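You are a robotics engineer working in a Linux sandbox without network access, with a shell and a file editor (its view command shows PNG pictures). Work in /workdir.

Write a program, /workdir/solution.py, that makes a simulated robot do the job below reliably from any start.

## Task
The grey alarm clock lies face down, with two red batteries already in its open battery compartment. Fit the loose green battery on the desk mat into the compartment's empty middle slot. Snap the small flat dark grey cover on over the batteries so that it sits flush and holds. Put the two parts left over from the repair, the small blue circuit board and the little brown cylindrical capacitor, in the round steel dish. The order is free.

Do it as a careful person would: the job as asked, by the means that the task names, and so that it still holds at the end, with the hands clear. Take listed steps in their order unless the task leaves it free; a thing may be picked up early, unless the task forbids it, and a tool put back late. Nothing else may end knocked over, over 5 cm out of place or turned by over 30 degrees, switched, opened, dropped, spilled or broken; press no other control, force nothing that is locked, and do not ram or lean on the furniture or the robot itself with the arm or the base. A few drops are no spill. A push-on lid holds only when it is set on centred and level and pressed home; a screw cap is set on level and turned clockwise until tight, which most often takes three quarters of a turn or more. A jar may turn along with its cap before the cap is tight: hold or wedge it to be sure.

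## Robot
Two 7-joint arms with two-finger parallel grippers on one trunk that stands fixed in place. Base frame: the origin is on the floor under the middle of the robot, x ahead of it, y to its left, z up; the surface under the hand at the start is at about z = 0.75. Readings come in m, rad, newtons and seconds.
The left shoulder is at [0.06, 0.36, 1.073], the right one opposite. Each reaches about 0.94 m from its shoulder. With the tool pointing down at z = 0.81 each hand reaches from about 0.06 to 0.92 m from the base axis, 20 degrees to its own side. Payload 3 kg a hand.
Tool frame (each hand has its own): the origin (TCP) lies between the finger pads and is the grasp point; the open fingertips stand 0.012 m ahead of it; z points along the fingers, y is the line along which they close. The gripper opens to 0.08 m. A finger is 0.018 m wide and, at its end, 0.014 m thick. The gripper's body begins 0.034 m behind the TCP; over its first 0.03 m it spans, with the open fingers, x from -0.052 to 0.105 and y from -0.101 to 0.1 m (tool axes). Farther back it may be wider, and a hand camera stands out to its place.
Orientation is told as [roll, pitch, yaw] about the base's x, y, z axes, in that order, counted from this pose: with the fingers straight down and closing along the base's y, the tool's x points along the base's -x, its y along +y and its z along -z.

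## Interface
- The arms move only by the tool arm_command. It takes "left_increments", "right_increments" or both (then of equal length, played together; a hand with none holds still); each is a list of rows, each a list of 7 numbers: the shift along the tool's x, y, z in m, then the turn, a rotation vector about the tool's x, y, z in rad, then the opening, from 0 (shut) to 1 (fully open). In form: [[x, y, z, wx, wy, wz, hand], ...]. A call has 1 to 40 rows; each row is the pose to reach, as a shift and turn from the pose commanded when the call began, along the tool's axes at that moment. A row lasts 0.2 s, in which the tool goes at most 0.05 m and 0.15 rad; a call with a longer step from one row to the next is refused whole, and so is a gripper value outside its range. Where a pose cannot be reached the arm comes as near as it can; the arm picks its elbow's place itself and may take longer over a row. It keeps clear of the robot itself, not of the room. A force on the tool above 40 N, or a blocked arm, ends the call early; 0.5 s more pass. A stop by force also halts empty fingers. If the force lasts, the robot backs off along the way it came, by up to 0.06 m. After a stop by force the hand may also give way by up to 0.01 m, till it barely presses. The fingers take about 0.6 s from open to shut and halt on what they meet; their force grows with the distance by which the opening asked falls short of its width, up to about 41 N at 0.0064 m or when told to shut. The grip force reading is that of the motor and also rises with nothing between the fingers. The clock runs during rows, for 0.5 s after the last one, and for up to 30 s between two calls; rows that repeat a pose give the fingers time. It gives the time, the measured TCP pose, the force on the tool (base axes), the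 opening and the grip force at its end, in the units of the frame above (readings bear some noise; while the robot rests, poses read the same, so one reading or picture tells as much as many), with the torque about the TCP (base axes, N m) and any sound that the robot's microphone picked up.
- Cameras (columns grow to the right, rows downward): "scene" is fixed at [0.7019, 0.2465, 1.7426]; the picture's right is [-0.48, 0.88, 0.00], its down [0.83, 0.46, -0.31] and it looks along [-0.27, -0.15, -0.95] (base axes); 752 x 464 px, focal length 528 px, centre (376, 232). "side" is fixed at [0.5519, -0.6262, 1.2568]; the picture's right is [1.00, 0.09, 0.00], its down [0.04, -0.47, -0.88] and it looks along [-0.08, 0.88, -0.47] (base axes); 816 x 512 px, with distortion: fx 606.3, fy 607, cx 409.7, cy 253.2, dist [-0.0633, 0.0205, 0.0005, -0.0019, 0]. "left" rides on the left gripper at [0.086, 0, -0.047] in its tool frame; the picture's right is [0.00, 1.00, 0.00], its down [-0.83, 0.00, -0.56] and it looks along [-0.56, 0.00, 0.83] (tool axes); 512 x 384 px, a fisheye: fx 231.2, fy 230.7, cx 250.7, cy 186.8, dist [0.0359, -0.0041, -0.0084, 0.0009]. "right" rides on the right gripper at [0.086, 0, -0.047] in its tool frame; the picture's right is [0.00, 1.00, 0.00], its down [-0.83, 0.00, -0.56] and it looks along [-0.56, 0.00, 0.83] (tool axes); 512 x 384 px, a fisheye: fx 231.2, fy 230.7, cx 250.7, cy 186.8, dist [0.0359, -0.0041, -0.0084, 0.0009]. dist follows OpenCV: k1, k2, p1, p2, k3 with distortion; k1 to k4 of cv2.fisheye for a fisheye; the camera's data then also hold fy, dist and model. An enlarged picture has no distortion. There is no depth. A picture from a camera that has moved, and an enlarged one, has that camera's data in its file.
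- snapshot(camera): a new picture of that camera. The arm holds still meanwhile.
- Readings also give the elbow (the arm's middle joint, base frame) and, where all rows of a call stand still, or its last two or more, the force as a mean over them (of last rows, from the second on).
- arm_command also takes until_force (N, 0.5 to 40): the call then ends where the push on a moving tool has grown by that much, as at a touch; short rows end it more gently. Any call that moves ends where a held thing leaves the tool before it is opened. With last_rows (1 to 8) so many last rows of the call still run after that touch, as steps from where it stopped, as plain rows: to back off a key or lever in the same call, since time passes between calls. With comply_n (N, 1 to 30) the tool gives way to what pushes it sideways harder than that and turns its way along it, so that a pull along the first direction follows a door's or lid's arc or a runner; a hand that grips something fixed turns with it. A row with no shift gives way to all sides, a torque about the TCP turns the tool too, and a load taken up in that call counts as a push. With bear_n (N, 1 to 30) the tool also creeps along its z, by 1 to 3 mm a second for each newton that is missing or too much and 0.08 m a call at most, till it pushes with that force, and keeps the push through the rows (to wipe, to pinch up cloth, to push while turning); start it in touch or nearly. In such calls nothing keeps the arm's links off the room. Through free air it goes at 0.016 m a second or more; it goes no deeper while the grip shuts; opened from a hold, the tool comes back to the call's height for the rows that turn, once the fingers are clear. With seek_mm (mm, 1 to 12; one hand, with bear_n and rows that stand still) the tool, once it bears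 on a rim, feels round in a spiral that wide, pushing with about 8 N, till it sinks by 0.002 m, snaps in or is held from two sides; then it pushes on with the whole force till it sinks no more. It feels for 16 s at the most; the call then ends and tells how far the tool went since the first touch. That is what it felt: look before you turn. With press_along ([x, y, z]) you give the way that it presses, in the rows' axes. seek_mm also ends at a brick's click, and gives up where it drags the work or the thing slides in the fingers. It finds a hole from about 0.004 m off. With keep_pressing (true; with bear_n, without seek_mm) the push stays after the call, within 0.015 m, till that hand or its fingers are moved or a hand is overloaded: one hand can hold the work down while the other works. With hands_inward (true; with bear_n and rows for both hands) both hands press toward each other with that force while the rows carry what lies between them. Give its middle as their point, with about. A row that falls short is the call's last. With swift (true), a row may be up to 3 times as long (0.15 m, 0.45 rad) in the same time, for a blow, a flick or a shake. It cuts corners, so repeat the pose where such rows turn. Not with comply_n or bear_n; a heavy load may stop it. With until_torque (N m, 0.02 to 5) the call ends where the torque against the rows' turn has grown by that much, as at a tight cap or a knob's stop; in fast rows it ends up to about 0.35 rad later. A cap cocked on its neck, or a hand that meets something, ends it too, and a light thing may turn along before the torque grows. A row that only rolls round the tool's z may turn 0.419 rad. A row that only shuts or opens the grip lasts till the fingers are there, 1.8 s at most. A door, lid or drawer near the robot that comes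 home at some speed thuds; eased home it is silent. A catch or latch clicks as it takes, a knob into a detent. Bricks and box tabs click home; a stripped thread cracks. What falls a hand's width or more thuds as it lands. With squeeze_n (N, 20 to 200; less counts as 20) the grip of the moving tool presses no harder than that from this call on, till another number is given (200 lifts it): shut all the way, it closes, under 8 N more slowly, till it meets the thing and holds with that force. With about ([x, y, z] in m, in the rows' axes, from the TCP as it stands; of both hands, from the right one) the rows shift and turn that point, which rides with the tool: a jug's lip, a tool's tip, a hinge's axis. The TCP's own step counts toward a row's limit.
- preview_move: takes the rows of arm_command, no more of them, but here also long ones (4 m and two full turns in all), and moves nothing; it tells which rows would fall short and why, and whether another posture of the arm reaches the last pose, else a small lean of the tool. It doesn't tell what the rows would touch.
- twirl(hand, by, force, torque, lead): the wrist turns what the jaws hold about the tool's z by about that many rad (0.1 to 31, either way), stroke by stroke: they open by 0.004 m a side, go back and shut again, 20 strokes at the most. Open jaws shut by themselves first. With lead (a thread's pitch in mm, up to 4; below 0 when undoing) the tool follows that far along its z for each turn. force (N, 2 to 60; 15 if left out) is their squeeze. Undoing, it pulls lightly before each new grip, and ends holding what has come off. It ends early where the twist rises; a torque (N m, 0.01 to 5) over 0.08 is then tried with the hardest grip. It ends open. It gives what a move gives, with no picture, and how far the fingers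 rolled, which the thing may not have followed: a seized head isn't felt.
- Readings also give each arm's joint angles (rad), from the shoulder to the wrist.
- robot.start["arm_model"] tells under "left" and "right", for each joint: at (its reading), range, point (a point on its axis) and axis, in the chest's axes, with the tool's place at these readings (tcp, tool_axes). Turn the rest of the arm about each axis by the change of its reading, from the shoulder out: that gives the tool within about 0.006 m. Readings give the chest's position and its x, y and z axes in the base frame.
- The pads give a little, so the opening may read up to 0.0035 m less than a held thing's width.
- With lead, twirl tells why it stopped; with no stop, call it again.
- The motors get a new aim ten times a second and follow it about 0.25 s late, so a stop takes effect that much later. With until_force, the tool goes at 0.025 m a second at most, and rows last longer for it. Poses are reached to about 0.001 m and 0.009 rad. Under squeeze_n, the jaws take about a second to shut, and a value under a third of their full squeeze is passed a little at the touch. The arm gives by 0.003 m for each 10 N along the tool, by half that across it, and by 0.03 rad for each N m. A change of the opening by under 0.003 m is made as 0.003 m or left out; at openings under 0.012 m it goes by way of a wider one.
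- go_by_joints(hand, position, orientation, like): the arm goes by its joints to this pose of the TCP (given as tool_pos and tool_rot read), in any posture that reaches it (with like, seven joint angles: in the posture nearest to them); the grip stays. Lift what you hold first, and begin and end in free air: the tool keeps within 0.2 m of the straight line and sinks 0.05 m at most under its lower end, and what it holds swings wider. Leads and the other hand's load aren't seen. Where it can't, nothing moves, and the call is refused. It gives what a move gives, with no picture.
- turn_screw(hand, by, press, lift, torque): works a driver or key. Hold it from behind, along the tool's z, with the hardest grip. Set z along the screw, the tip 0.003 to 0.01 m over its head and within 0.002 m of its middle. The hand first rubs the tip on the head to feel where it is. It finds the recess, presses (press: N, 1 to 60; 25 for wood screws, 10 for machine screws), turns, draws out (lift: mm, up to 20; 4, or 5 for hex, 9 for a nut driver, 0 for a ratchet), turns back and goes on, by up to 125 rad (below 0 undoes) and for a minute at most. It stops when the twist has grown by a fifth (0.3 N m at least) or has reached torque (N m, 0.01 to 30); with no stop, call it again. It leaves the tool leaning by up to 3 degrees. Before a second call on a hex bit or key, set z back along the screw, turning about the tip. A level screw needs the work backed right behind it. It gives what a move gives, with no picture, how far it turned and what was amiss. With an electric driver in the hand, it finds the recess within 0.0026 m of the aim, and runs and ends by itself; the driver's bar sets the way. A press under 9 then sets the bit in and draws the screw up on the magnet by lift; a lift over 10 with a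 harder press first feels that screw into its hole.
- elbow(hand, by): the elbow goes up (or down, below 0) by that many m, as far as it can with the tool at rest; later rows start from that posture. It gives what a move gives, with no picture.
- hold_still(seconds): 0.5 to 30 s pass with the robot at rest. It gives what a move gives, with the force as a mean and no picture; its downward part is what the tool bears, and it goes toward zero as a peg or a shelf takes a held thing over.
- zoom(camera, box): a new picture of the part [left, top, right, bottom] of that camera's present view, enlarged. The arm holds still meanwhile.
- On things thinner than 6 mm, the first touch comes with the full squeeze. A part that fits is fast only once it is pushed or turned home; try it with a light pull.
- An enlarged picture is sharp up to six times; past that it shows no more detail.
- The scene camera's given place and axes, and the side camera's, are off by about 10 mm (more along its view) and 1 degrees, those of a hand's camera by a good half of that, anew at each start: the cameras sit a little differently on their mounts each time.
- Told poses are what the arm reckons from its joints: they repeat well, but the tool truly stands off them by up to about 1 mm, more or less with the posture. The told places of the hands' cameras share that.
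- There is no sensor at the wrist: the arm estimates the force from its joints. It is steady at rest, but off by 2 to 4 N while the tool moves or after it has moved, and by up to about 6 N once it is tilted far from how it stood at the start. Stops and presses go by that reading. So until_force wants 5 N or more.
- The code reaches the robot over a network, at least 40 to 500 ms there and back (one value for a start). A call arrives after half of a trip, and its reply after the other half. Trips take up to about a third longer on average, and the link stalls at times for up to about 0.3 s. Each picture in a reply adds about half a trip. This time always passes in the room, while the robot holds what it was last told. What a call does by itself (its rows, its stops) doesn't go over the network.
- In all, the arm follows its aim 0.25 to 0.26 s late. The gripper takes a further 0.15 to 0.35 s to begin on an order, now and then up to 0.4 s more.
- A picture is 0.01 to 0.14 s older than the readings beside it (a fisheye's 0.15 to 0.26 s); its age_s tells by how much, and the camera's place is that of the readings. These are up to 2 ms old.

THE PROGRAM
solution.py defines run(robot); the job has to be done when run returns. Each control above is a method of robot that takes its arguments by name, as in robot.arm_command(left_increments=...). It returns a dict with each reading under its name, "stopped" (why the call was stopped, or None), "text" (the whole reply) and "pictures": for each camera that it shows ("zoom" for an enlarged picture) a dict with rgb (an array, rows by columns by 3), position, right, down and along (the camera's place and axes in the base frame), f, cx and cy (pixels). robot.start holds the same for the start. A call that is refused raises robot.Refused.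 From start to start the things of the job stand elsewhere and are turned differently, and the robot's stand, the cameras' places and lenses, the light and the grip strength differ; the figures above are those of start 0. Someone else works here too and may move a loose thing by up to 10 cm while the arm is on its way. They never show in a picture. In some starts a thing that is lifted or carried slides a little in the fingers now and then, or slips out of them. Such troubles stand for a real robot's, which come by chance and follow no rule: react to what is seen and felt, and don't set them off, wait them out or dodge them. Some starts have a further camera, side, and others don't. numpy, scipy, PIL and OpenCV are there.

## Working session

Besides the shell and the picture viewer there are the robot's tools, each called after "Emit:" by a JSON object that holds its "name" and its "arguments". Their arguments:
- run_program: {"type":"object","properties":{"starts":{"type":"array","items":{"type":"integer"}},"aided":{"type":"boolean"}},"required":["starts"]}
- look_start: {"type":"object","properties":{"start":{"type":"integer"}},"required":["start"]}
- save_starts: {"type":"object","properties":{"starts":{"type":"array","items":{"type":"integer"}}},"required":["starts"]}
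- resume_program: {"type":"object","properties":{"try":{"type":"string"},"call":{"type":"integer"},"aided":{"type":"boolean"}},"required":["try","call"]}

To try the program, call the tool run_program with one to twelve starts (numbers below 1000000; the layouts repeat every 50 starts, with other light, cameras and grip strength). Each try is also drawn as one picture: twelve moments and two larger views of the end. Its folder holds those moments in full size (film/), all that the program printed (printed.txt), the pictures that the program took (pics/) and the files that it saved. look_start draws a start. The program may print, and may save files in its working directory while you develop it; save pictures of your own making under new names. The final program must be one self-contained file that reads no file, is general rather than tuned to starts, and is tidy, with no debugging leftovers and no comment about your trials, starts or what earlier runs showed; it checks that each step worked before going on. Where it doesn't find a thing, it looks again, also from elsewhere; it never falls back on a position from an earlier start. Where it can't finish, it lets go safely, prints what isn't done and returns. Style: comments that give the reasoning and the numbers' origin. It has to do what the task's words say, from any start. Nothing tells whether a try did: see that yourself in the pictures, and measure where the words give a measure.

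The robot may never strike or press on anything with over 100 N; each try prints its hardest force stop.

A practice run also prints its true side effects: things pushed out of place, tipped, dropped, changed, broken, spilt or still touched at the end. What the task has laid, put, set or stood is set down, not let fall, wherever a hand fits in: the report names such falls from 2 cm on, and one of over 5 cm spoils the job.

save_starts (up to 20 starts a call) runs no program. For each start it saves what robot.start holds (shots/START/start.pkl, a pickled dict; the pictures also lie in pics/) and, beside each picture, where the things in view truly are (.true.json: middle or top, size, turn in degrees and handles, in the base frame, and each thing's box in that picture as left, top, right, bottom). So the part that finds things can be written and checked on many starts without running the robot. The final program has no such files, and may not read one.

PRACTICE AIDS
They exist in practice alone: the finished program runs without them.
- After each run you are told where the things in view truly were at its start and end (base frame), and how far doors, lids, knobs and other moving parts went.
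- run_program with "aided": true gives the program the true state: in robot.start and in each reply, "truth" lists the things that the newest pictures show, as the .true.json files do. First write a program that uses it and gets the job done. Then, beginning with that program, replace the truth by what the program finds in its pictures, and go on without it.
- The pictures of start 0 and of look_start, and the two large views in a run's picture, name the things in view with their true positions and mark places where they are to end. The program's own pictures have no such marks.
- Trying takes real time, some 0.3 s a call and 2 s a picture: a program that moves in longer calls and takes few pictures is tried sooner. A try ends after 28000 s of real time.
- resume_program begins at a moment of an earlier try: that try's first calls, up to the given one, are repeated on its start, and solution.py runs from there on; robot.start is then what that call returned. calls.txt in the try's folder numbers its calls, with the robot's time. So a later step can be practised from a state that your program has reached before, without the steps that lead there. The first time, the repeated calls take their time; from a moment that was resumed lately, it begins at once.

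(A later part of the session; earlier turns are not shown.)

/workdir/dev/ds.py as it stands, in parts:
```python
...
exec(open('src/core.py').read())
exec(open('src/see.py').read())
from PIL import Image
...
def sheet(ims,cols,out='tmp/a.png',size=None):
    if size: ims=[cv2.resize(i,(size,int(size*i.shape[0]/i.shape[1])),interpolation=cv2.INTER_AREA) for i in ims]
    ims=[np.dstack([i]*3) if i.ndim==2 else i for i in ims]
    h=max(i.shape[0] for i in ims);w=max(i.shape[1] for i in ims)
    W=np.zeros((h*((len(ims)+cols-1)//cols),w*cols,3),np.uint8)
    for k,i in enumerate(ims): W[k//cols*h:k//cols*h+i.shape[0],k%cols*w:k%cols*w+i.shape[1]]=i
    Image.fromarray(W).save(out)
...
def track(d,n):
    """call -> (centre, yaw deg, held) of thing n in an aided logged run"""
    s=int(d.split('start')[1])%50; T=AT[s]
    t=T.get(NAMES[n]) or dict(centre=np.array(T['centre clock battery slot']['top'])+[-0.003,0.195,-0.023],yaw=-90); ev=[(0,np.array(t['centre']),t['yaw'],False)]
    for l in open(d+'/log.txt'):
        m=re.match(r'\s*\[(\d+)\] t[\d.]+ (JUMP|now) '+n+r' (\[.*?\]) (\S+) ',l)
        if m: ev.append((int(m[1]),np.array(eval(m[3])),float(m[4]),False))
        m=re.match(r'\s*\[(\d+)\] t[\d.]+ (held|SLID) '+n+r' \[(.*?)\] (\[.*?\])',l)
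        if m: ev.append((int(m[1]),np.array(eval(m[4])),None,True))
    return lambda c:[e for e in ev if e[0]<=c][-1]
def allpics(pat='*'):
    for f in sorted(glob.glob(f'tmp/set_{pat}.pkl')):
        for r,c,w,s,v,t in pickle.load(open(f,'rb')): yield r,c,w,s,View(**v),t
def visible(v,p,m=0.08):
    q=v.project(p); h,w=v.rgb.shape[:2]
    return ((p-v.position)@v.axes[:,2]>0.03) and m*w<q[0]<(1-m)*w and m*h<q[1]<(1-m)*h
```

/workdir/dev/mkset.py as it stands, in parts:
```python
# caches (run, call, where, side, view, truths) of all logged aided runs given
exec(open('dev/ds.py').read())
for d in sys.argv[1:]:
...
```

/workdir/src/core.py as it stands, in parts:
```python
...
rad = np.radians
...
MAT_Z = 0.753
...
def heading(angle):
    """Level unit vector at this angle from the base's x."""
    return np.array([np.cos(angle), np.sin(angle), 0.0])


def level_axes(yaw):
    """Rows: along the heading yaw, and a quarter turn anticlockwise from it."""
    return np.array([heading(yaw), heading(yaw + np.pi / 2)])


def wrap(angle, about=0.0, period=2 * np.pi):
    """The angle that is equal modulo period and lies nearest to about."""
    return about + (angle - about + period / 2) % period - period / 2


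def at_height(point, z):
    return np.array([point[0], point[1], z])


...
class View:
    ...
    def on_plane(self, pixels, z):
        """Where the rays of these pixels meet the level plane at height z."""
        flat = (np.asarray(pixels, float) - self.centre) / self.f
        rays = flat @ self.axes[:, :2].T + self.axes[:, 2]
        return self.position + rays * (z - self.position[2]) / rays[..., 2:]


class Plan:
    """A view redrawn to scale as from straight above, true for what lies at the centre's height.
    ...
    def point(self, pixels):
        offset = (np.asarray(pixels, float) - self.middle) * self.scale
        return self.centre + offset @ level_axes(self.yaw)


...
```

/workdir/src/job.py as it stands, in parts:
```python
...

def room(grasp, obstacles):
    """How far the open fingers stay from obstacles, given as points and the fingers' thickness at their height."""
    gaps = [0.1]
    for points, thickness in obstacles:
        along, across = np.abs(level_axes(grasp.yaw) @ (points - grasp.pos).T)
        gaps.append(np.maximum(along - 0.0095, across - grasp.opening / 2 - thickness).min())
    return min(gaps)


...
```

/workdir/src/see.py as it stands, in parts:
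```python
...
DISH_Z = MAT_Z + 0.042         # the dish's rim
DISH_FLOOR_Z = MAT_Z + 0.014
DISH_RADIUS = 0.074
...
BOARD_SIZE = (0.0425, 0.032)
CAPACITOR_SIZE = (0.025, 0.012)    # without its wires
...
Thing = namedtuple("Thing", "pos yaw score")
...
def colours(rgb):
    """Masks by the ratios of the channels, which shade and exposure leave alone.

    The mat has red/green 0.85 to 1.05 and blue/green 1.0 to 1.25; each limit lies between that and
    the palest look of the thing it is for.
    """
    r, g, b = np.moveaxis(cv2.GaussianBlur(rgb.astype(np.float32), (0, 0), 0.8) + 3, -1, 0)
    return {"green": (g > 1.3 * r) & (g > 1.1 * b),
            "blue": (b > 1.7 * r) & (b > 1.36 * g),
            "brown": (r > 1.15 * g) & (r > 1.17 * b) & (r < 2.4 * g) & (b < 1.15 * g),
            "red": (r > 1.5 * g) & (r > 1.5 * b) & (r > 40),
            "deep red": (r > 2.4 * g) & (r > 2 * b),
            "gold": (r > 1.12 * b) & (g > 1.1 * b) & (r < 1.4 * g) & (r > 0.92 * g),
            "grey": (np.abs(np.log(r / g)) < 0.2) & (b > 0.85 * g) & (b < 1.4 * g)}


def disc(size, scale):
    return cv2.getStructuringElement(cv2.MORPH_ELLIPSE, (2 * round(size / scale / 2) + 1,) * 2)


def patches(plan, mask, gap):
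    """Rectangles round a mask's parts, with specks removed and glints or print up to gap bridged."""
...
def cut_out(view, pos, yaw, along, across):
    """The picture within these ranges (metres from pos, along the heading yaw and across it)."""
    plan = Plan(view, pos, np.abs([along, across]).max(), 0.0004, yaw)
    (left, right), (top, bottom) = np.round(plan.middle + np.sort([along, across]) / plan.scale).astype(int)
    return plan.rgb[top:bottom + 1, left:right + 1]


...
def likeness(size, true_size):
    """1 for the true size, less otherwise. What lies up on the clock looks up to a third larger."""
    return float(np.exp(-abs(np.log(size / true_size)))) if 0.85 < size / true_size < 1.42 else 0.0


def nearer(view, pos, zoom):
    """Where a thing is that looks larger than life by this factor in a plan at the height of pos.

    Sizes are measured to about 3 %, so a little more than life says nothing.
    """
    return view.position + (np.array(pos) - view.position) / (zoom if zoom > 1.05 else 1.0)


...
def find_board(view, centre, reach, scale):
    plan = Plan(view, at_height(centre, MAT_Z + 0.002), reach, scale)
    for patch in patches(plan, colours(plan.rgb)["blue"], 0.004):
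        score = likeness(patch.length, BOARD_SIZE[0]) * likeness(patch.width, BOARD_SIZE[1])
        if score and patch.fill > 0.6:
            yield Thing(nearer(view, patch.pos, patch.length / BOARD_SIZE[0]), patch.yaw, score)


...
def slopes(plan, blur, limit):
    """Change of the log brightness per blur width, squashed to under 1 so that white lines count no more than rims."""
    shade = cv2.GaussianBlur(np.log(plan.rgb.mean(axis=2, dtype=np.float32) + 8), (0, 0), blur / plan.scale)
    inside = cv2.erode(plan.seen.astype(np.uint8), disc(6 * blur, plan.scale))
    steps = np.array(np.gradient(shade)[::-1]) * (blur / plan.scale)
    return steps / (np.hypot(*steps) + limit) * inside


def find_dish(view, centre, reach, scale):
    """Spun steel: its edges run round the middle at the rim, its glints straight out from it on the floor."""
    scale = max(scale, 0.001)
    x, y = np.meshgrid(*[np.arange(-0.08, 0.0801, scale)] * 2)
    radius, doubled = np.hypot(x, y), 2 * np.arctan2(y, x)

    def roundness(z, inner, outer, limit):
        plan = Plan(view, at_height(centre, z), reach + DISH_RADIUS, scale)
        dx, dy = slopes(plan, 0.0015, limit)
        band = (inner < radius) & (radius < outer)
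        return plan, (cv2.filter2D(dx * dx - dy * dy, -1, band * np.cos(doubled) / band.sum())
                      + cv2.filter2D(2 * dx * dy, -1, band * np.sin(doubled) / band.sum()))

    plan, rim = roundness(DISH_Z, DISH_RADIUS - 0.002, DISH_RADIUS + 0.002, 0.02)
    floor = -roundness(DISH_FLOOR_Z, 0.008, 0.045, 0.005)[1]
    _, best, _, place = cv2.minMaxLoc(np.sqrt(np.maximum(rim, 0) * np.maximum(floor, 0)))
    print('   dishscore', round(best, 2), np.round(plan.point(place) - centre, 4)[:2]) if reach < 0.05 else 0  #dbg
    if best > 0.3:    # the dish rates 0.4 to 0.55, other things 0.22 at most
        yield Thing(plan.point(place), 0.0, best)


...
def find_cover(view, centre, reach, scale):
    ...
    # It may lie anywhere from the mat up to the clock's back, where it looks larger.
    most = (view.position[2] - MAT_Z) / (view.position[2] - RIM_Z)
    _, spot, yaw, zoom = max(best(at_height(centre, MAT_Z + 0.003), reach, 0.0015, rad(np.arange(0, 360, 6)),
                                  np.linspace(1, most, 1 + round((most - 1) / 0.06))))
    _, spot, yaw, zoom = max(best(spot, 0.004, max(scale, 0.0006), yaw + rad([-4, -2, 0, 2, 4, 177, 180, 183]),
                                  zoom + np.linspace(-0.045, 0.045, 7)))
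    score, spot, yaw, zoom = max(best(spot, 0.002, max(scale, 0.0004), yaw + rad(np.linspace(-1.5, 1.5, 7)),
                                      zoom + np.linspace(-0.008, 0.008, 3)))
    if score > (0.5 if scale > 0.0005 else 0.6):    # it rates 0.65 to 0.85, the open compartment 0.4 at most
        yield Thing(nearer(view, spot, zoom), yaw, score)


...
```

View /workdir/tmp/a.png

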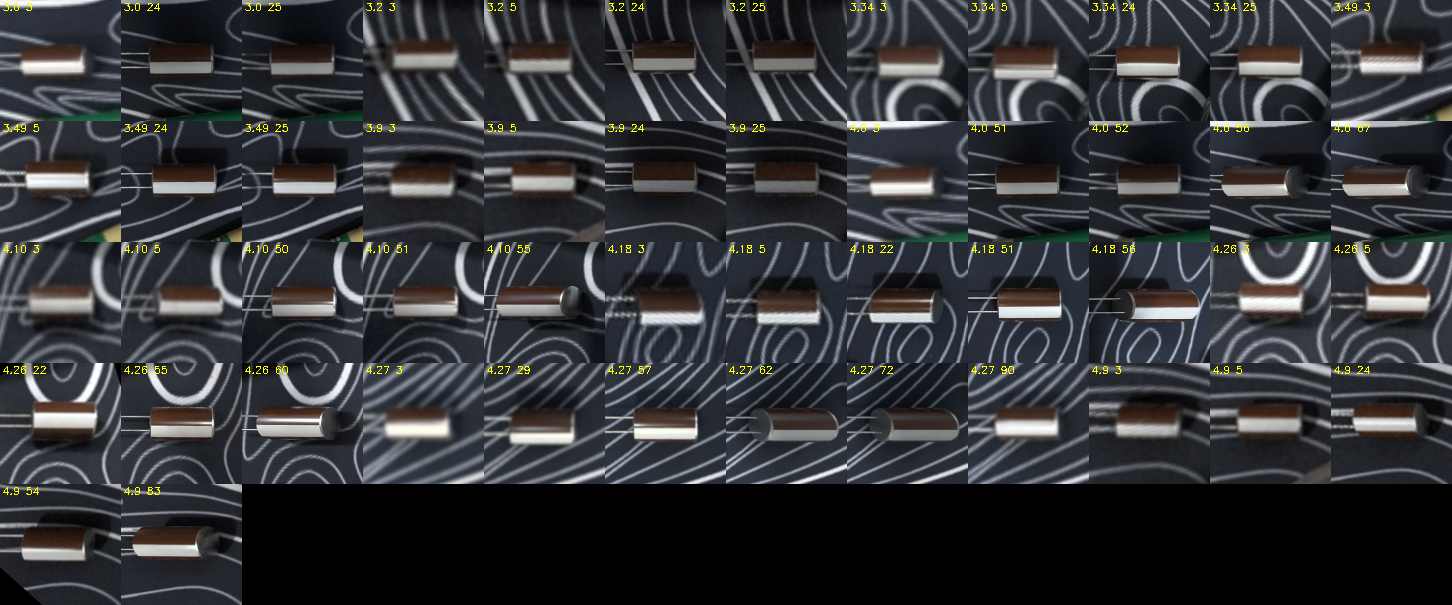

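```bash
cd /workdir; python3 - <<'EOF'
s=open('dev/ds.py').read()
s=s.replace("    return lambda c:[e for e in ev if e[0]<=c][-1]","    return lambda c:[e for e in ev if e[0]<=c][-1]")
open('dev/ds.py','w').write(s)
EOF
cat > tmp/cap1.py <<'EOF'
exec(open('dev/ds.py').read())
old=find_capacitor
exec(open(sys.argv[1]).read())
from collections import Counter
def ev(F):
    C=Counter(); bad=[]; errs=[]; t0=time.time()
    for r,c,w,s,v,t in allpics():
        p,y,held=t['cap']
        if held and (p[2]>0.79): continue
        if 'glance<put' in w: continue
        b=p+(0.009*heading(rad(y)) if y is not None else 0)
        mid=v.on_plane(v.centre,MAT_Z)
        kind='wide' if v.position[2]>1.02 else 'glance' if 'glance' in w else 'obst' if 'obstacles' in w else 'close'
        if kind=='glance':
            if not visible(v,b,0.3): continue
            res=list(F(v,at_height(b,MAT_Z),0.04,0.0002))
        elif kind=='wide': res=list(F(v,mid,0.25,0.0008))
        elif kind=='obst': res=list(F(v,mid,0.1,0.0004))
        else: res=list(F(v,mid,0.06,0.0002))
        res.sort(key=lambda t:-t.score)
        hit=[x for x in res if apart(x.pos,b)<0.022]; false=[x for x in res if apart(x.pos,b)>=0.022]
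        reach={'wide':0.22,'obst':0.085,'close':0.045,'glance':1}[kind]
        vis=visible(v,b) and np.abs((b-mid)[:2]).max()<reach
        where='dish' if p[2]>0.768 else 'mat'
        if vis:
            C[kind,where,'hit' if hit else 'miss']+=1
            if not hit: bad.append(('miss',r,c,kind,v,b))
            elif y is not None and kind=='close': errs.append(np.r_[level_axes(rad(y))@(hit[0].pos-b)*1000,np.degrees(wrap(hit[0].yaw-rad(y),0,np.pi)),hit[0].score])
        for x in false:
            C[kind,'false']+=1; bad.append(('F%.2f'%x.score,r,c,kind,v,x.pos))
    print(sorted(C.items()),time.time()-t0); print(np.round(errs,1).T)
    return bad
def apart(a,b): return np.linalg.norm((a-b)[:2])
if len(sys.argv)>2: ev(old)
bad=ev(find_capacitor); ims=[]
for tag,r,c,kind,v,p in bad[:84]:
    im=Plan(v,at_height(p,0.76),0.03,0.0005).rgb.copy(); cv2.putText(im,f'{tag} {r[2]}.{r[9:]} {c}',(2,10),0,0.33,(255,255,0)); cv2.putText(im,kind,(2,115),0,0.33,(255,255,0)); ims.append(im)
sheet(ims,12)
EOF
cat > tmp/f1.py <<'EOF'
def find_capacitor(view, centre, reach, scale):
    length, width = CAPACITOR_SIZE
    plan = Plan(view, at_height(centre, MAT_Z + width / 2), reach, scale)
    ground = cv2.medianBlur(plan.rgb, int(0.025 / scale) | 1)
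    for patch in patches(plan, colours(plan.rgb, ground)["brown"], 0.008):
        if not (likeness(patch.length, length) and 0.14 < patch.width / patch.length < 0.8):
            continue
        # Its white stripe may hide the brown on one side, which is then the brighter side.
        edge = patch.width / 2
        sides = [np.median(cut_out(view, patch.pos, patch.yaw + turn, (-0.01, 0.01), (edge, edge + 0.002)))
                 for turn in (0, np.pi)]
        hidden = max(0.0, width - patch.width) * np.sign(sides[0] - sides[1])
        pos = patch.pos + hidden / 2 * heading(patch.yaw + np.pi / 2)
        body = cut_out(view, pos, patch.yaw, (-0.01, 0.01), (-0.0045, 0.0045))
        around = cut_out(view, pos, patch.yaw, (-0.025, 0.025), (-0.018, 0.018))
        ground = np.median(around, axis=(0, 1))
        brown = colours(body, ground)["brown"]
        if brown.mean() < 0.15:
            continue
        filled = (brown | (body.min(axis=2) > 1.8 * np.median(body[brown][:, 1]))).mean()
        around = colours(around, ground)
        score = likeness(patch.length, length) * filled
        if filled > 0.75 and score > 0.5 and around["deep red"].mean() < 0.04 and around["brown"].mean() < 0.2:
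            yield Thing(nearer(view, pos, patch.length / length), patch.yaw, score)
_col=colours
def colours(rgb, ground=None):
    m=_col(rgb)
    if ground is not None:
        r, g, b = np.moveaxis(cv2.GaussianBlur(rgb.astype(np.float32), (0, 0), 0.8) + 3, -1, 0)
        m['brown']&= r/g > 1.15*(ground[...,0]+3.)/(ground[...,1]+3.)
    return m
EOF
python3 tmp/cap1.py tmp/f1.py old
```

```text
[(('close', 'mat', 'hit'), 5), (('close', 'mat', 'miss'), 1), (('glance', 'mat', 'hit'), 13), (('obst', 'false'), 1), (('obst', 'mat', 'hit'), 24), (('wide', 'dish', 'hit'), 43), (('wide', 'false'), 5), (('wide', 'mat', 'hit'), 22), (('wide', 'mat', 'miss'), 10)] 23.267061710357666
[[-1.6 -0.3 -0.4  0.1]
 [ 1.1 -1.1  0.3 -0.2]
 [-1.   0.5  0.3  0.2]
 [ 0.8  0.9  1.   1. ]]
[(('close', 'mat', 'hit'), 4), (('close', 'mat', 'miss'), 2), (('glance', 'mat', 'hit'), 13), (('obst', 'false'), 1), (('obst', 'mat', 'hit'), 22), (('obst', 'mat', 'miss'), 2), (('wide', 'dish', 'hit'), 43), (('wide', 'mat', 'hit'), 17), (('wide', 'mat', 'miss'), 15)] 33.54865741729736
[[-1.6 -0.1  0.1]
 [ 1.2 -1.3 -0.9]
 [-0.5  0.8  4. ]
 [ 0.9  0.9  0.9]]
```

View /workdir/tmp/a.png

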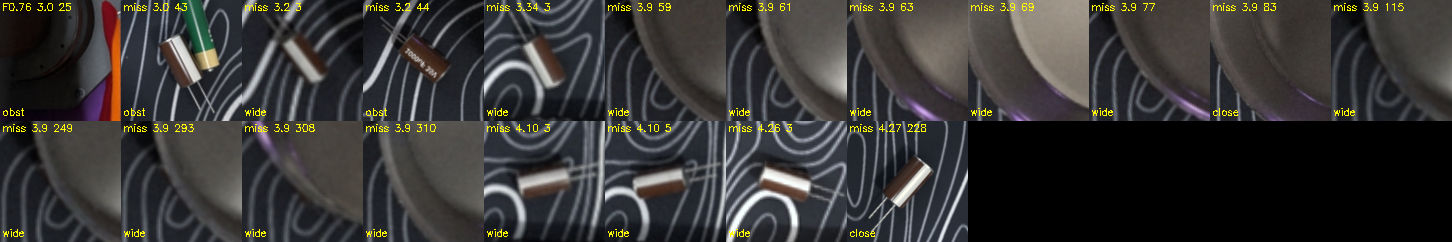

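```bash
cd /workdir; sed -i 's/mid=v.on_plane(v.centre,MAT_Z)/mid=v.on_plane(np.array(v.rgb.shape[1::-1])\/2,MAT_Z)/; s/kind=.wide. if v.position\[2\]>1.02/kind="wide" if v.position[2]>0.99/' tmp/cap1.py; echo "" > tmp/f0.py; python3 tmp/cap1.py tmp/f0.py; python3 - <<'EOF'
exec(open('dev/ds.py').read())
for r,c,w,s,v,t in allpics('024_start9'):
    if 95<c<104: print(c,w,v.position,v.centre,v.rgb.shape,t['cap'],list(find_capacitor(v,at_height(t['cap'][0],MAT_Z),0.06,0.0002)))
EOF
```

```text
[(('close', 'dish', 'hit'), 25), (('close', 'false'), 2), (('close', 'mat', 'hit'), 35), (('close', 'mat', 'miss'), 3), (('glance', 'mat', 'hit'), 13), (('obst', 'dish', 'hit'), 1), (('obst', 'false'), 8), (('obst', 'mat', 'hit'), 26), (('wide', 'dish', 'hit'), 91), (('wide', 'false'), 9), (('wide', 'mat', 'hit'), 31), (('wide', 'mat', 'miss'), 14)] 22.961419105529785
[[-0.4 -3.1 -1.6 -0.5 -3.3 -0.7  1.8 -1.5 -0.4  1.9 -0.9  1.8  0.8 -1.8 -0.6 -3.  -0.3 -3.4 -0.6 -0.7 -0.7  0.2  0.3 -0.2 -0.4 -0.3 -0.4 -0.4  0.  -0.3 -0.3]
 [-0.1  0.3  1.2  0.3  0.5 -2.2 -2.1 -0.9 -1.1 -1.   0.  -0.2 -0.6 -0.9 -2.3 -1.1 -1.  -0.8 -0.3 -1.  -0.1 -0.5  0.1 -0.  -0.  -0.2 -1.6  0.3 -0.2 -0.2 -0.7]
 [-0.3 -1.  -1.1 -0.6 -0.6 -0.1 -1.7 -0.3  0.3  0.3  0.5 -0.7 -0.2 -0.   0.4 -0.1 -0.7 -0.7 -2.1 -1.  -2.3 -0.3 -0.3  2.8  1.   1.3  1.8  0.3  0.3  1.4  0.7]
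 [ 1.   1.   0.8  0.9  0.8  1.   1.   1.   0.9  1.   1.   0.9  1.   0.9  1.   1.   1.   1.   1.   1.   1.   0.9  1.   1.   1.   0.9  0.9  1.   1.   0.9  1. ]]
99 picture<look<close_look<locate<put_in_dish<attempt [ 0.5846 -0.1661  0.9528] [253.9 512.7] (512, 512, 3) (array([ 0.586, -0.171,  0.773]), None, True) [Thing(pos=array([ 0.5855, -0.1625,  0.759 ]), yaw=np.float64(1.6539375611884588), score=np.float64(0.9550502654659677))]
101 picture<look<leads<locate<put_in_dish<attempt [ 0.5846 -0.1688  1.0609] [255.3 387.7] (512, 512, 3) (array([ 0.586, -0.171,  0.773]), None, True) [Thing(pos=array([ 0.5844, -0.1628,  0.759 ]), yaw=np.float64(1.6373644933430571), score=np.float64(0.9978027343750001))]
103 picture<look<survey<leads<locate<put_in_dish [ 0.4953 -0.1281  1.1417] [256.4 423.9] (512, 512, 3) (array([ 0.586, -0.171,  0.773]), None, True) [Thing(pos=array([ 0.5894, -0.1649,  0.759 ]), yaw=np.float64(1.5707963267948966), score=np.float64(0.9844517517151788))]
```

View /workdir/tmp/a.png

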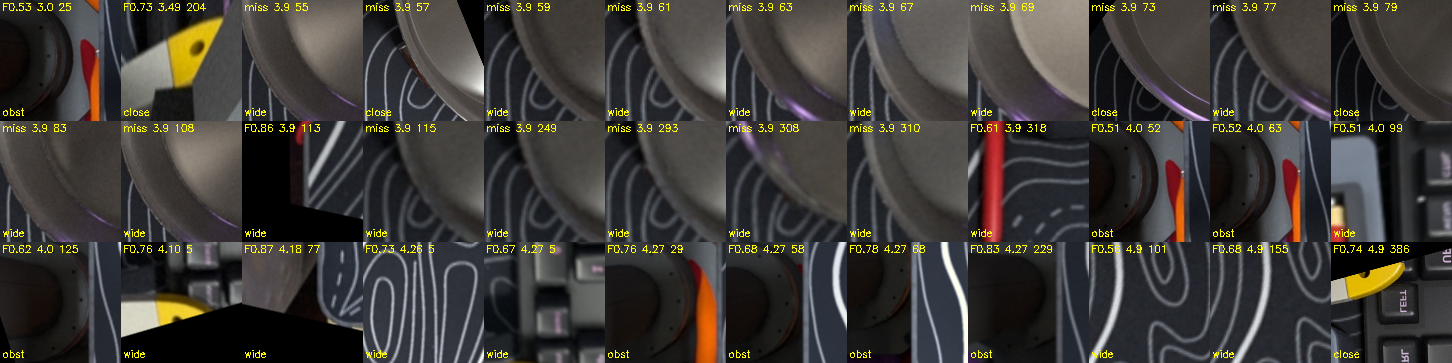

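```bash
cd /workdir; cat > tmp/col.py <<'EOF'
exec(open('dev/ds.py').read())
rows={}
for r,c,w,s,v,t in allpics():
    p,y,held=t['pcb']
    if held and p[2]>0.79: continue
    if not visible(v,p,0.15) or y is None: continue
    im=cv2.GaussianBlur(Plan(v,p-[0,0,0.002],0.013,0.0005,rad(y)).rgb.astype(np.float32),(0,0),0.8)+3
    R,G,B=im.reshape(-1,3).T
    big=Plan(v,at_height(p,MAT_Z),0.07,0.001); m=cv2.GaussianBlur(big.rgb.astype(np.float32),(0,0),0.8)[big.seen]+3
    m=m[(m.max(1)<110)&(m.max(1)>15)&(m[:,2]<1.7*m[:,0])]
    rows.setdefault((r,s),[]).append([np.percentile(B/R,40),np.percentile(B/G,40),np.median(m[:,2]/m[:,0]),np.median(m[:,2]/m[:,1]),np.percentile(m[:,2]/m[:,0],90),np.percentile(m[:,2]/m[:,1],90)])
for k,x in rows.items():
    x=np.array(x); print(k,len(x),'board min',x[:,:2].min(0).round(2),'med',np.median(x[:,:2],0).round(2),'mat max',x[:,2:].max(0).round(2))
EOF
python3 tmp/col.py
```

```text
('023_start0', 'right') 12 board min [2.5  1.65] med [2.98 1.72] mat max [1.25 1.15 1.29 1.18]
('023_start0', 'left') 1 board min [1.08 1.04] med [1.08 1.04] mat max [1.04 1.02 1.12 1.08]
('023_start2', 'right') 5 board min [2.18 1.58] med [2.64 1.7 ] mat max [1.21 1.15 1.25 1.19]
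('023_start34', 'right') 5 board min [2.09 1.54] med [2.84 1.72] mat max [1.27 1.17 1.39 1.22]
('023_start49', 'right') 11 board min [2.52 1.68] med [2.87 1.74] mat max [1.28 1.19 1.32 1.22]
('023_start9', 'right') 7 board min [1.72 1.41] med [1.85 1.47] mat max [1.17 1.13 1.22 2.21]
('024_start0', 'right') 5 board min [2.51 1.65] med [2.93 1.72] mat max [1.25 1.16 1.42 1.25]
('024_start10', 'right') 5 board min [1.56 1.33] med [2.62 1.7 ] mat max [1.28 1.18 1.33 1.21]
('024_start18', 'right') 5 board min [2.63 1.69] med [3.19 1.78] mat max [1.3  1.18 1.37 1.23]
('024_start26', 'right') 19 board min [1.44 1.27] med [2.74 1.7 ] mat max [1.21 1.15 1.26 1.18]
('024_start26', 'left') 2 board min [2.2  1.57] med [2.37 1.61] mat max [1.28 1.16 1.32 1.19]
('024_start27', 'right') 5 board min [2.  1.5] med [2.83 1.72] mat max [1.29 1.16 1.4  1.25]
('024_start9', 'right') 9 board min [1.87 1.47] med [2.75 1.71] mat max [1.19 1.14 1.22 2.07]
```

```bash
cd /workdir; python3 - <<'EOF'
s=open('src/see.py').read()
s=s.replace('''            "blue": (b > 1.7 * r) & (b > 1.36 * g),
''','''            "blue": (b > 1.7 * r) & (b > 1.36 * g),
            "pale blue": (b > 1.42 * r) & (b > 1.25 * g),
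''')
s=s.replace('''    for patch in patches(plan, colours(plan.rgb)["blue"], 0.004):
        score = likeness(patch.length, BOARD_SIZE[0]) * likeness(patch.width, BOARD_SIZE[1])
        if score and patch.fill > 0.6:
            yield Thing(nearer(view, patch.pos, patch.length / BOARD_SIZE[0]), patch.yaw, score)
''','''    masks = colours(plan.rgb)
    for shade, trust in (("blue", 1.0), ("pale blue", 0.9)):    # in glare it is hardly bluer than the mat
        for patch in patches(plan, masks[shade], 0.004):
            score = likeness(patch.length, BOARD_SIZE[0]) * likeness(patch.width, BOARD_SIZE[1])
            if score and patch.fill > 0.6:
                yield Thing(nearer(view, patch.pos, patch.length / BOARD_SIZE[0]), patch.yaw, score * trust)
''')
s=s.replace('''    print('   dishscore', round(best, 2), np.round(plan.point(place) - centre, 4)[:2]) if reach < 0.05 else 0  #dbg
    if best > 0.3:    # the dish rates 0.4 to 0.55, other things 0.22 at most
        yield Thing(plan.point(place), 0.0, best)
''','''    yield Thing(plan.point(place), 0.0, best)
''')
s=s.replace('''    if score > (0.5 if scale > 0.0005 else 0.6):    # it rates 0.65 to 0.85, the open compartment 0.4 at most
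        yield Thing(nearer(view, spot, zoom), yaw, score)
''','''    yield Thing(nearer(view, spot, zoom), yaw, score)
''')
open('src/see.py','w').write(s)
EOF
cat > dev/ev2.py <<'EOF'
# ev2.py thing [pattern]: finder on all logged pictures
exec(open('dev/ds.py').read())
from collections import Counter, defaultdict
n=sys.argv[1]; F,least=dict(cap=(find_capacitor,0),pcb=(find_board,0),bat=(find_battery,0),cov=(find_cover,0.5),dish=(find_dish,0.3))[n]
def apart(a,b): return np.linalg.norm((a-b)[:2])
C=Counter(); bad=[]; sc=defaultdict(list); t0=time.time()
for r,c,w,s,v,t in allpics(*sys.argv[2:]):
    p,y,held=t[n]
    if held and p[2]>0.80: continue
    if n=='cov' and s=='right' or n=='dish' and s=='left': continue
    b=p+(0.009*heading(rad(y)) if y is not None and n=='cap' else 0)
    mid=v.on_plane(np.array(v.rgb.shape[1::-1])/2,MAT_Z)
    kind='wide' if v.position[2]>1.03 else 'glance' if 'glance' in w else 'obst' if 'obstacles' in w else 'close'
    reach={'wide':0.21,'obst':0.08,'close':0.04,'glance':0.04}[kind]
    vis=visible(v,b,0.17 if n in('dish','cov') else 0.1) and np.abs((b-mid)[:2]).max()<reach
    if n in('dish','cov') and (kind=='obst' or (kind!='wide' and not vis)): continue
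    if kind=='glance':
        if not vis: continue
        res=list(F(v,at_height(b,MAT_Z),0.04,0.0002))
    else: res=list(F(v,mid,*{'wide':(0.25,0.0008),'obst':(0.1,0.0004),'close':(0.06,0.0002)}[kind]))
    res.sort(key=lambda t:-t.score)
    hit=[x for x in res if apart(x.pos,b)<0.022]; false=[x for x in res if apart(x.pos,b)>=0.022]
    for x in hit[:1]: sc[kind,'hit'].append([x.score,apart(x.pos,b)*1000])
    for x in false: sc[kind,'false'].append([x.score,0])
    if kind!='glance': hit=[x for x in hit if x.score>least]; false=[x for x in false if x.score>least]
    if vis:
        C[kind,'hit' if hit else 'miss']+=1
        if not hit: bad.append(('miss',r,c,kind,v,b))
    for x in false:
        if n=='bat' or True: C[kind,'false']+=1; bad.append(('F%.2f'%x.score,r,c,kind,v,x.pos))
print(n,sorted(C.items()),round(time.time()-t0))
for k,x in sorted(sc.items()): print(k,len(x),'score',np.percentile(np.array(x)[:,0],[0,10,50,90,100]).round(2),'err',np.percentile(np.array(x)[:,1],[50,90,100]).round(1))
ims=[]
for tag,r,c,kind,v,p in bad[:48]:
    R=0.1 if n=='dish' else 0.045
    im=Plan(v,p,R,R/60).rgb.copy(); cv2.putText(im,f'{tag} {r[1:3]}.{r[9:]} {c}',(2,10),0,0.33,(255,255,0)); cv2.putText(im,kind,(2,115),0,0.33,(255,255,0)); ims.append(im)
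if ims: sheet(ims,12,f'tmp/bad_{n}.png')
EOF
(python3 dev/ev2.py pcb; python3 dev/ev2.py bat; python3 dev/ev2.py dish) > tmp/o1.txt 2>&1 & python3 dev/ev2.py cov > tmp/o2.txt 2>&1; wait; cat tmp/o1.txt tmp/o2.txt; python3 -c "
from PIL import Image
import glob
ims=[Image.open(f) for f in sorted(glob.glob('tmp/bad_*.png'))]; W=Image.new('RGB',(max(i.width for i in ims),sum(i.height+6 for i in ims))); y=0
for i in ims: W.paste(i,(0,y)); y+=i.height+6
W.save('tmp/a.png'); print(sorted(glob.glob('tmp/bad_*.png')))"
```

```text
pcb [(('close', 'hit'), 75), (('glance', 'hit'), 12), (('obst', 'false'), 1), (('obst', 'hit'), 21), (('wide', 'false'), 1), (('wide', 'hit'), 76)] 33
('close', 'hit') 98 score [0.82 0.83 0.88 0.98 0.99] err [0.8 1.9 2.7]
('glance', 'hit') 12 score [0.84 0.84 0.88 0.95 0.96] err [3.8 4.3 5.3]
('obst', 'false') 1 score [0.72 0.72 0.72 0.72 0.72] err [0. 0. 0.]
('obst', 'hit') 21 score [0.91 0.91 0.94 0.97 0.98] err [0.5 1.3 2. ]
('wide', 'false') 1 score [0.77 0.77 0.77 0.77 0.77] err [0. 0. 0.]
('wide', 'hit') 87 score [0.76 0.83 0.87 0.92 0.94] err [ 2.2  4.4 13.6]
bat [(('close', 'false'), 6), (('close', 'hit'), 82), (('close', 'miss'), 32), (('glance', 'hit'), 17), (('obst', 'hit'), 35), (('wide', 'hit'), 61), (('wide', 'miss'), 7)] 27
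('close', 'false') 6 score [0.86 0.87 0.88 0.93 0.96] err [0. 0. 0.]
('close', 'hit') 88 score [0.82 0.83 0.85 1.   1.  ] err [1.  2.2 3. ]
('glance', 'hit') 17 score [0.71 0.72 0.93 0.96 0.96] err [2.3 3.1 4.2]
('obst', 'hit') 37 score [0.87 0.98 0.99 1.   1.  ] err [0.9 1.9 3.4]
('wide', 'hit') 73 score [0.9  0.98 0.99 1.   1.  ] err [1.5 3.3 4.7]
dish [(('close', 'hit'), 84), (('close', 'miss'), 35), (('wide', 'hit'), 34), (('wide', 'miss'), 27)] 17
('close', 'false') 2 score [0.05 0.06 0.06 0.06 0.06] err [0. 0. 0.]
('close', 'hit') 117 score [0.07 0.11 0.39 0.52 0.54] err [ 1.5  7.3 21.9]
('wide', 'false') 6 score [0.17 0.17 0.18 0.18 0.18] err [0. 0. 0.]
('wide', 'hit') 75 score [0.2  0.21 0.31 0.51 0.57] err [2.1 3.  5. ]
cov [(('close', 'hit'), 48), (('glance', 'hit'), 6), (('wide', 'false'), 1), (('wide', 'hit'), 18)] 181
('close', 'hit') 48 score [0.5  0.71 0.82 0.84 0.84] err [1.  2.1 2.6]
('glance', 'hit') 6 score [0.67 0.68 0.68 0.7  0.7 ] err [1.2 1.5 1.7]
('wide', 'false') 25 score [0.32 0.33 0.37 0.41 0.55] err [0. 0. 0.]
('wide', 'hit') 22 score [0.52 0.57 0.72 0.8  0.81] err [1.6 3.3 5.1]
['tmp/bad_bat.png', 'tmp/bad_cov.png', 'tmp/bad_dish.png', 'tmp/bad_pcb.png']
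```

View /workdir/tmp/a.png

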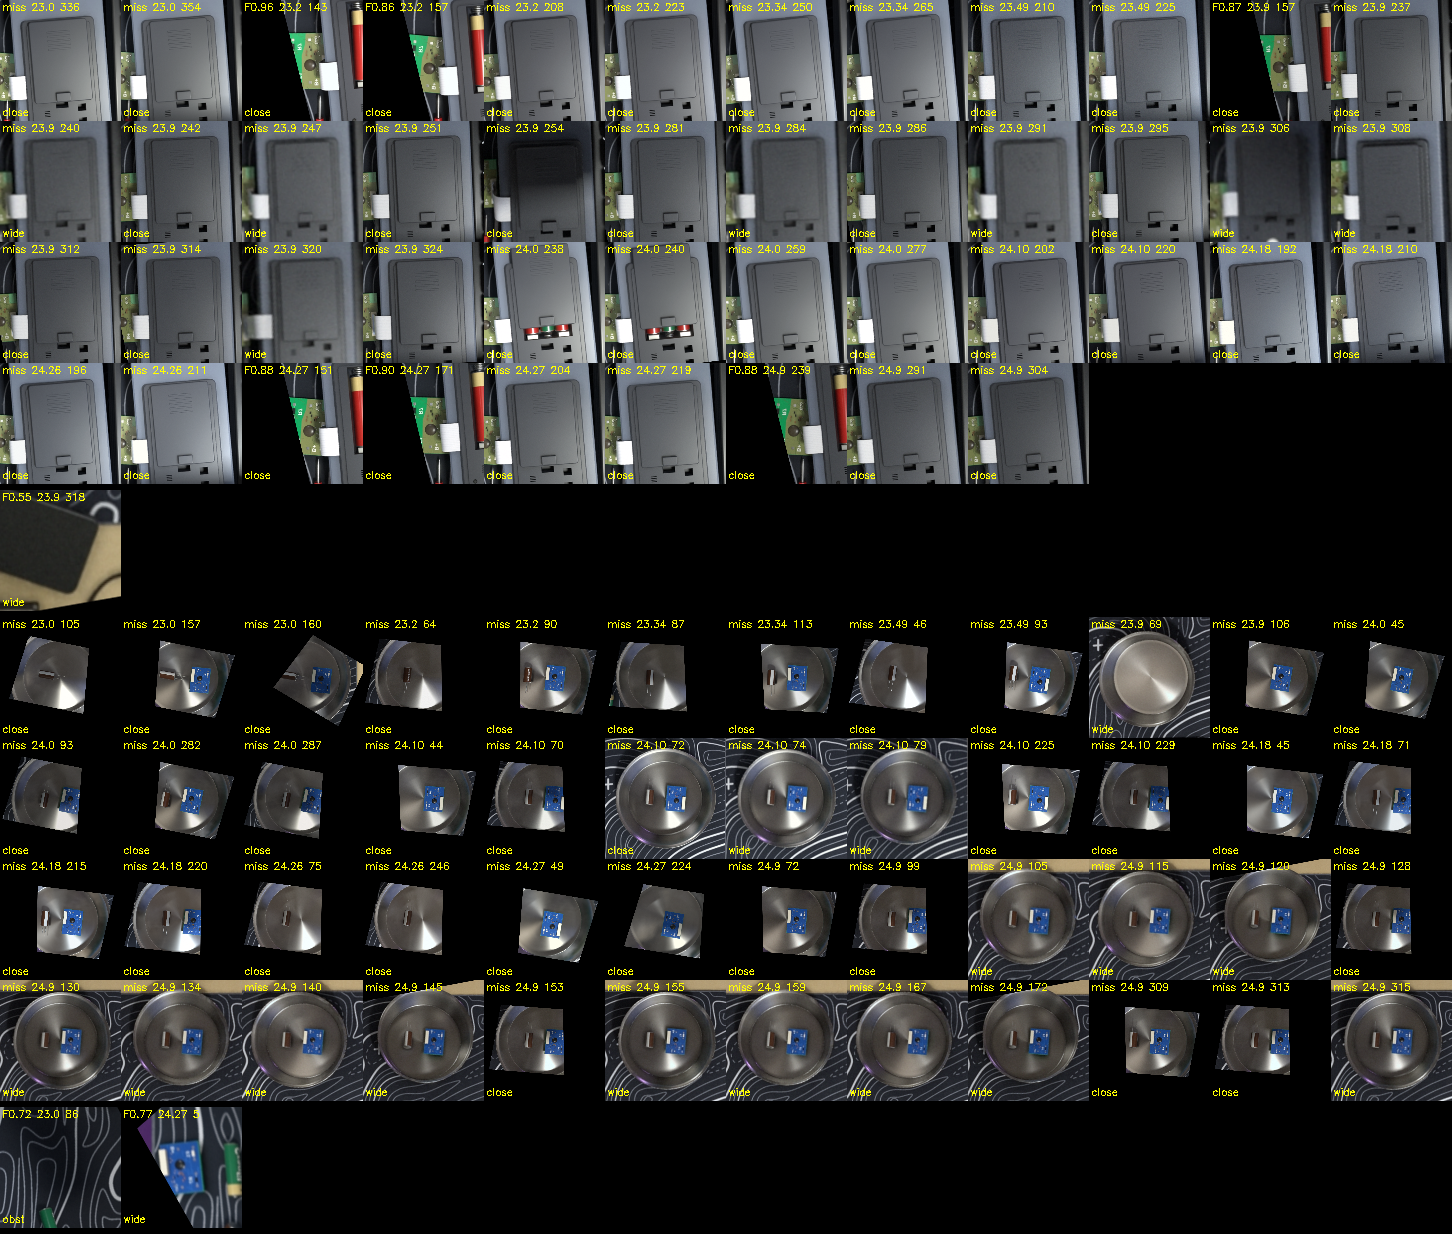

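```bash
cd /workdir; cat > tmp/d1.py <<'EOF'
exec(open('dev/ds.py').read())
def apart(a,b): return np.linalg.norm((a-b)[:2])
def maps(view, centre, reach, scale, inner, outer, limit, blur, maskit):
    scale = max(scale, 0.001)
    x, y = np.meshgrid(*[np.arange(-0.08, 0.0801, scale)] * 2)
    radius, doubled = np.hypot(x, y), 2 * np.arctan2(y, x)
    def roundness(z, inner, outer, limit, blur, maskit=False):
        plan = Plan(view, at_height(centre, z), reach + DISH_RADIUS, scale)
        dx, dy = slopes(plan, blur, limit)
        if maskit:
            m=colours(plan.rgb); m=cv2.dilate((m['blue']|m['brown']).astype(np.uint8),disc(0.012,scale))==0; dx,dy=dx*m,dy*m
        band = (inner < radius) & (radius < outer)
        return plan, (cv2.filter2D(dx * dx - dy * dy, -1, band * np.cos(doubled) / band.sum())
                      + cv2.filter2D(2 * dx * dy, -1, band * np.sin(doubled) / band.sum()))
    plan, rim = roundness(DISH_Z, DISH_RADIUS - 0.002, DISH_RADIUS + 0.002, 0.02,0.0015)
    floor = -roundness(DISH_FLOOR_Z, inner, outer, limit,blur,maskit)[1]
    return plan,rim,floor
P=[]
for r,c,w,s,v,t in allpics():
    p=t['dish'][0]; mid=v.on_plane(np.array(v.rgb.shape[1::-1])/2,MAT_Z)
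    if 'glance<put' in w: P.append(('glance',v,p,p,0.04))
    elif v.position[2]>1.03: P.append(('wide',v,p,mid,0.25))
    elif v.position[2]>0.98 and apart(mid,p)<0.04: P.append(('close',v,p,mid,0.06))
for cfg in [(0.008,0.045,0.005,0.0015,False),(0.008,0.045,0.005,0.0015,True),(0.008,0.052,0.005,0.0015,True),(0.008,0.052,0.003,0.0015,True),(0.008,0.052,0.005,0.0025,True)]:
    S={}
    for kind,v,p,mid,reach in P:
        plan,rim,floor=maps(v,mid,reach,0.001,*cfg)
        g=np.stack(np.meshgrid(*[np.arange(len(rim))]*2),-1); d=np.linalg.norm((plan.point(g)-p)[...,:2],axis=2)
        sc=np.sqrt(np.maximum(rim,0)*np.maximum(floor,0))
        if all(visible(v,at_height(p,DISH_Z)+0.07*heading(a),0.0) for a in range(6)) and d.min()<0.002:
            i=np.unravel_index(np.argmax(sc*(d<0.012)),sc.shape); S.setdefault(kind,[]).append([sc[i],rim[i],floor[i],d[i]*1000])
        i=np.unravel_index(np.argmax(sc*(d>0.025)),sc.shape); S.setdefault(kind+' false',[]).append([sc[i],rim[i],floor[i],(rim*(d>0.025)).max()])
    print(cfg)
    for k,x in sorted(S.items()): print('  ',k,len(x),np.percentile(x,[0,10,50,100] if 'false' not in k else [50,100],axis=0).T.round(2).tolist())
EOF
python3 tmp/d1.py
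```

```text
(0.008, 0.045, 0.005, 0.0015, False)
   close 85 [[0.29, 0.33, 0.44, 0.54], [0.48, 0.5, 0.54, 0.59], [0.16, 0.21, 0.34, 0.53], [0.14, 0.45, 1.13, 2.92]]
   close false 85 [[0.15, 0.19], [0.15, 0.45], [0.14, 0.32], [0.27, 0.47]]
   glance 10 [[0.18, 0.19, 0.25, 0.3], [0.27, 0.29, 0.36, 0.41], [0.09, 0.11, 0.18, 0.33], [1.0, 2.11, 3.92, 7.28]]
   glance false 10 [[0.15, 0.19], [0.15, 0.21], [0.16, 0.22], [0.22, 0.29]]
   wide 72 [[0.16, 0.21, 0.31, 0.57], [0.29, 0.47, 0.54, 0.61], [0.09, 0.1, 0.18, 0.55], [0.24, 1.12, 2.12, 7.29]]
   wide false 128 [[0.19, 0.24], [0.21, 0.41], [0.16, 0.34], [0.33, 0.48]]
(0.008, 0.045, 0.005, 0.0015, True)
   close 85 [[0.31, 0.34, 0.46, 0.54], [0.48, 0.5, 0.54, 0.59], [0.18, 0.24, 0.38, 0.53], [0.14, 0.45, 1.07, 2.92]]
   close false 85 [[0.14, 0.19], [0.13, 0.45], [0.15, 0.32], [0.27, 0.47]]
   glance 10 [[0.19, 0.2, 0.27, 0.3], [0.25, 0.27, 0.36, 0.41], [0.12, 0.14, 0.18, 0.33], [1.0, 2.11, 4.18, 7.28]]
   glance false 10 [[0.15, 0.19], [0.15, 0.21], [0.16, 0.22], [0.22, 0.29]]
   wide 72 [[0.19, 0.25, 0.35, 0.57], [0.42, 0.5, 0.55, 0.61], [0.09, 0.12, 0.22, 0.55], [0.24, 1.04, 1.85, 4.57]]
   wide false 128 [[0.19, 0.24], [0.21, 0.4], [0.16, 0.34], [0.33, 0.48]]
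(0.008, 0.052, 0.005, 0.0015, True)
   close 85 [[0.3, 0.35, 0.43, 0.52], [0.47, 0.5, 0.54, 0.59], [0.17, 0.24, 0.34, 0.49], [0.14, 0.4, 1.0, 2.09]]
   close false 85 [[0.14, 0.21], [0.15, 0.45], [0.13, 0.3], [0.27, 0.47]]
   glance 10 [[0.16, 0.16, 0.25, 0.28], [0.25, 0.27, 0.35, 0.41], [0.09, 0.1, 0.16, 0.26], [1.0, 1.37, 4.5, 7.28]]
   glance false 10 [[0.15, 0.19], [0.15, 0.21], [0.14, 0.19], [0.22, 0.29]]
   wide 72 [[0.18, 0.24, 0.34, 0.54], [0.45, 0.5, 0.55, 0.61], [0.07, 0.11, 0.23, 0.5], [0.14, 0.94, 1.89, 3.35]]
   wide false 128 [[0.18, 0.23], [0.2, 0.37], [0.16, 0.33], [0.33, 0.48]]
(0.008, 0.052, 0.003, 0.0015, True)
   close 85 [[0.32, 0.37, 0.46, 0.55], [0.47, 0.5, 0.53, 0.59], [0.19, 0.27, 0.38, 0.55], [0.14, 0.37, 1.01, 2.12]]
   close false 85 [[0.14, 0.22], [0.15, 0.45], [0.14, 0.31], [0.27, 0.47]]
   glance 10 [[0.16, 0.17, 0.26, 0.29], [0.25, 0.27, 0.35, 0.41], [0.1, 0.1, 0.17, 0.29], [1.0, 1.37, 3.8, 7.28]]
   glance false 10 [[0.15, 0.19], [0.15, 0.21], [0.15, 0.21], [0.22, 0.29]]
   wide 72 [[0.19, 0.26, 0.36, 0.58], [0.45, 0.5, 0.55, 0.61], [0.08, 0.12, 0.25, 0.56], [0.14, 0.94, 1.89, 3.47]]
   wide false 128 [[0.18, 0.23], [0.2, 0.39], [0.16, 0.35], [0.33, 0.48]]
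(0.008, 0.052, 0.005, 0.0025, True)
   close 85 [[0.32, 0.37, 0.45, 0.54], [0.47, 0.5, 0.53, 0.59], [0.19, 0.27, 0.36, 0.53], [0.22, 0.53, 1.17, 2.73]]
   close false 85 [[0.16, 0.25], [0.22, 0.45], [0.14, 0.28], [0.27, 0.47]]
   glance 10 [[0.14, 0.16, 0.26, 0.29], [0.23, 0.27, 0.34, 0.41], [0.09, 0.1, 0.17, 0.29], [1.0, 2.65, 4.35, 7.28]]
   glance false 10 [[0.15, 0.17], [0.16, 0.21], [0.14, 0.19], [0.22, 0.29]]
   wide 72 [[0.19, 0.25, 0.37, 0.58], [0.45, 0.5, 0.55, 0.61], [0.08, 0.12, 0.26, 0.57], [0.44, 0.94, 1.95, 3.47]]
   wide false 128 [[0.18, 0.24], [0.2, 0.42], [0.17, 0.33], [0.33, 0.48]]
```

```bash
cd /workdir; sed -i 's/sc=np.sqrt(np.maximum(rim,0)\*np.maximum(floor,0))/sc=np.cbrt(np.maximum(rim,0)**2*np.maximum(floor,0))/; s/^for cfg in .*/for cfg in [(0.008,0.045,0.003,0.0015,False),(0.008,0.052,0.003,0.0015,False),(0.008,0.052,0.003,0.0015,True),(0.008,0.052,0.002,0.002,True)]:/' tmp/d1.py; python3 tmp/d1.py
```

```text
(0.008, 0.045, 0.003, 0.0015, False)
   close 85 [[0.36, 0.4, 0.49, 0.56], [0.48, 0.5, 0.54, 0.59], [0.17, 0.23, 0.38, 0.58], [0.14, 0.4, 1.07, 3.07]]
   close false 85 [[0.17, 0.25], [0.23, 0.45], [0.1, 0.32], [0.27, 0.47]]
   glance 10 [[0.22, 0.23, 0.3, 0.33], [0.29, 0.3, 0.36, 0.42], [0.09, 0.12, 0.19, 0.32], [1.41, 2.15, 4.18, 7.28]]
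   glance false 10 [[0.15, 0.2], [0.16, 0.21], [0.16, 0.19], [0.22, 0.29]]
   wide 72 [[0.21, 0.3, 0.39, 0.6], [0.39, 0.5, 0.55, 0.61], [0.06, 0.09, 0.19, 0.61], [0.14, 1.12, 1.84, 4.03]]
   wide false 128 [[0.21, 0.27], [0.25, 0.48], [0.13, 0.3], [0.33, 0.48]]
(0.008, 0.052, 0.003, 0.0015, False)
   close 85 [[0.37, 0.4, 0.48, 0.55], [0.48, 0.5, 0.54, 0.59], [0.17, 0.25, 0.37, 0.55], [0.14, 0.38, 1.0, 2.73]]
   close false 85 [[0.16, 0.28], [0.25, 0.45], [0.08, 0.31], [0.27, 0.47]]
   glance 10 [[0.19, 0.19, 0.28, 0.32], [0.29, 0.3, 0.36, 0.43], [0.06, 0.07, 0.16, 0.26], [1.0, 2.11, 4.12, 7.28]]
   glance false 10 [[0.16, 0.2], [0.16, 0.21], [0.14, 0.2], [0.22, 0.29]]
   wide 72 [[0.2, 0.3, 0.39, 0.59], [0.45, 0.5, 0.55, 0.61], [0.04, 0.09, 0.21, 0.56], [0.14, 0.9, 1.76, 4.3]]
   wide false 128 [[0.2, 0.24], [0.23, 0.41], [0.13, 0.27], [0.33, 0.48]]
(0.008, 0.052, 0.003, 0.0015, True)
   close 85 [[0.38, 0.41, 0.48, 0.55], [0.48, 0.5, 0.54, 0.59], [0.18, 0.26, 0.37, 0.55], [0.14, 0.38, 1.0, 2.73]]
   close false 85 [[0.16, 0.28], [0.23, 0.45], [0.07, 0.31], [0.27, 0.47]]
   glance 10 [[0.19, 0.21, 0.28, 0.32], [0.29, 0.3, 0.36, 0.43], [0.07, 0.08, 0.17, 0.26], [1.0, 2.11, 4.12, 7.28]]
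   glance false 10 [[0.16, 0.2], [0.16, 0.21], [0.14, 0.2], [0.22, 0.29]]
   wide 72 [[0.26, 0.33, 0.41, 0.59], [0.45, 0.5, 0.55, 0.61], [0.08, 0.12, 0.25, 0.56], [0.14, 0.98, 1.73, 4.3]]
   wide false 128 [[0.2, 0.24], [0.24, 0.41], [0.13, 0.27], [0.33, 0.48]]
(0.008, 0.052, 0.002, 0.002, True)
   close 85 [[0.4, 0.43, 0.5, 0.56], [0.48, 0.5, 0.54, 0.59], [0.2, 0.29, 0.4, 0.59], [0.14, 0.41, 1.01, 2.73]]
   close false 85 [[0.18, 0.3], [0.26, 0.45], [0.09, 0.3], [0.27, 0.47]]
   glance 10 [[0.18, 0.2, 0.29, 0.33], [0.29, 0.3, 0.35, 0.43], [0.07, 0.07, 0.18, 0.28], [1.0, 1.37, 4.12, 7.28]]
   glance false 10 [[0.16, 0.19], [0.17, 0.21], [0.13, 0.19], [0.22, 0.29]]
   wide 72 [[0.27, 0.34, 0.43, 0.61], [0.45, 0.5, 0.55, 0.61], [0.1, 0.14, 0.27, 0.64], [0.14, 0.94, 1.82, 4.3]]
   wide false 128 [[0.2, 0.24], [0.25, 0.42], [0.13, 0.28], [0.33, 0.48]]
```

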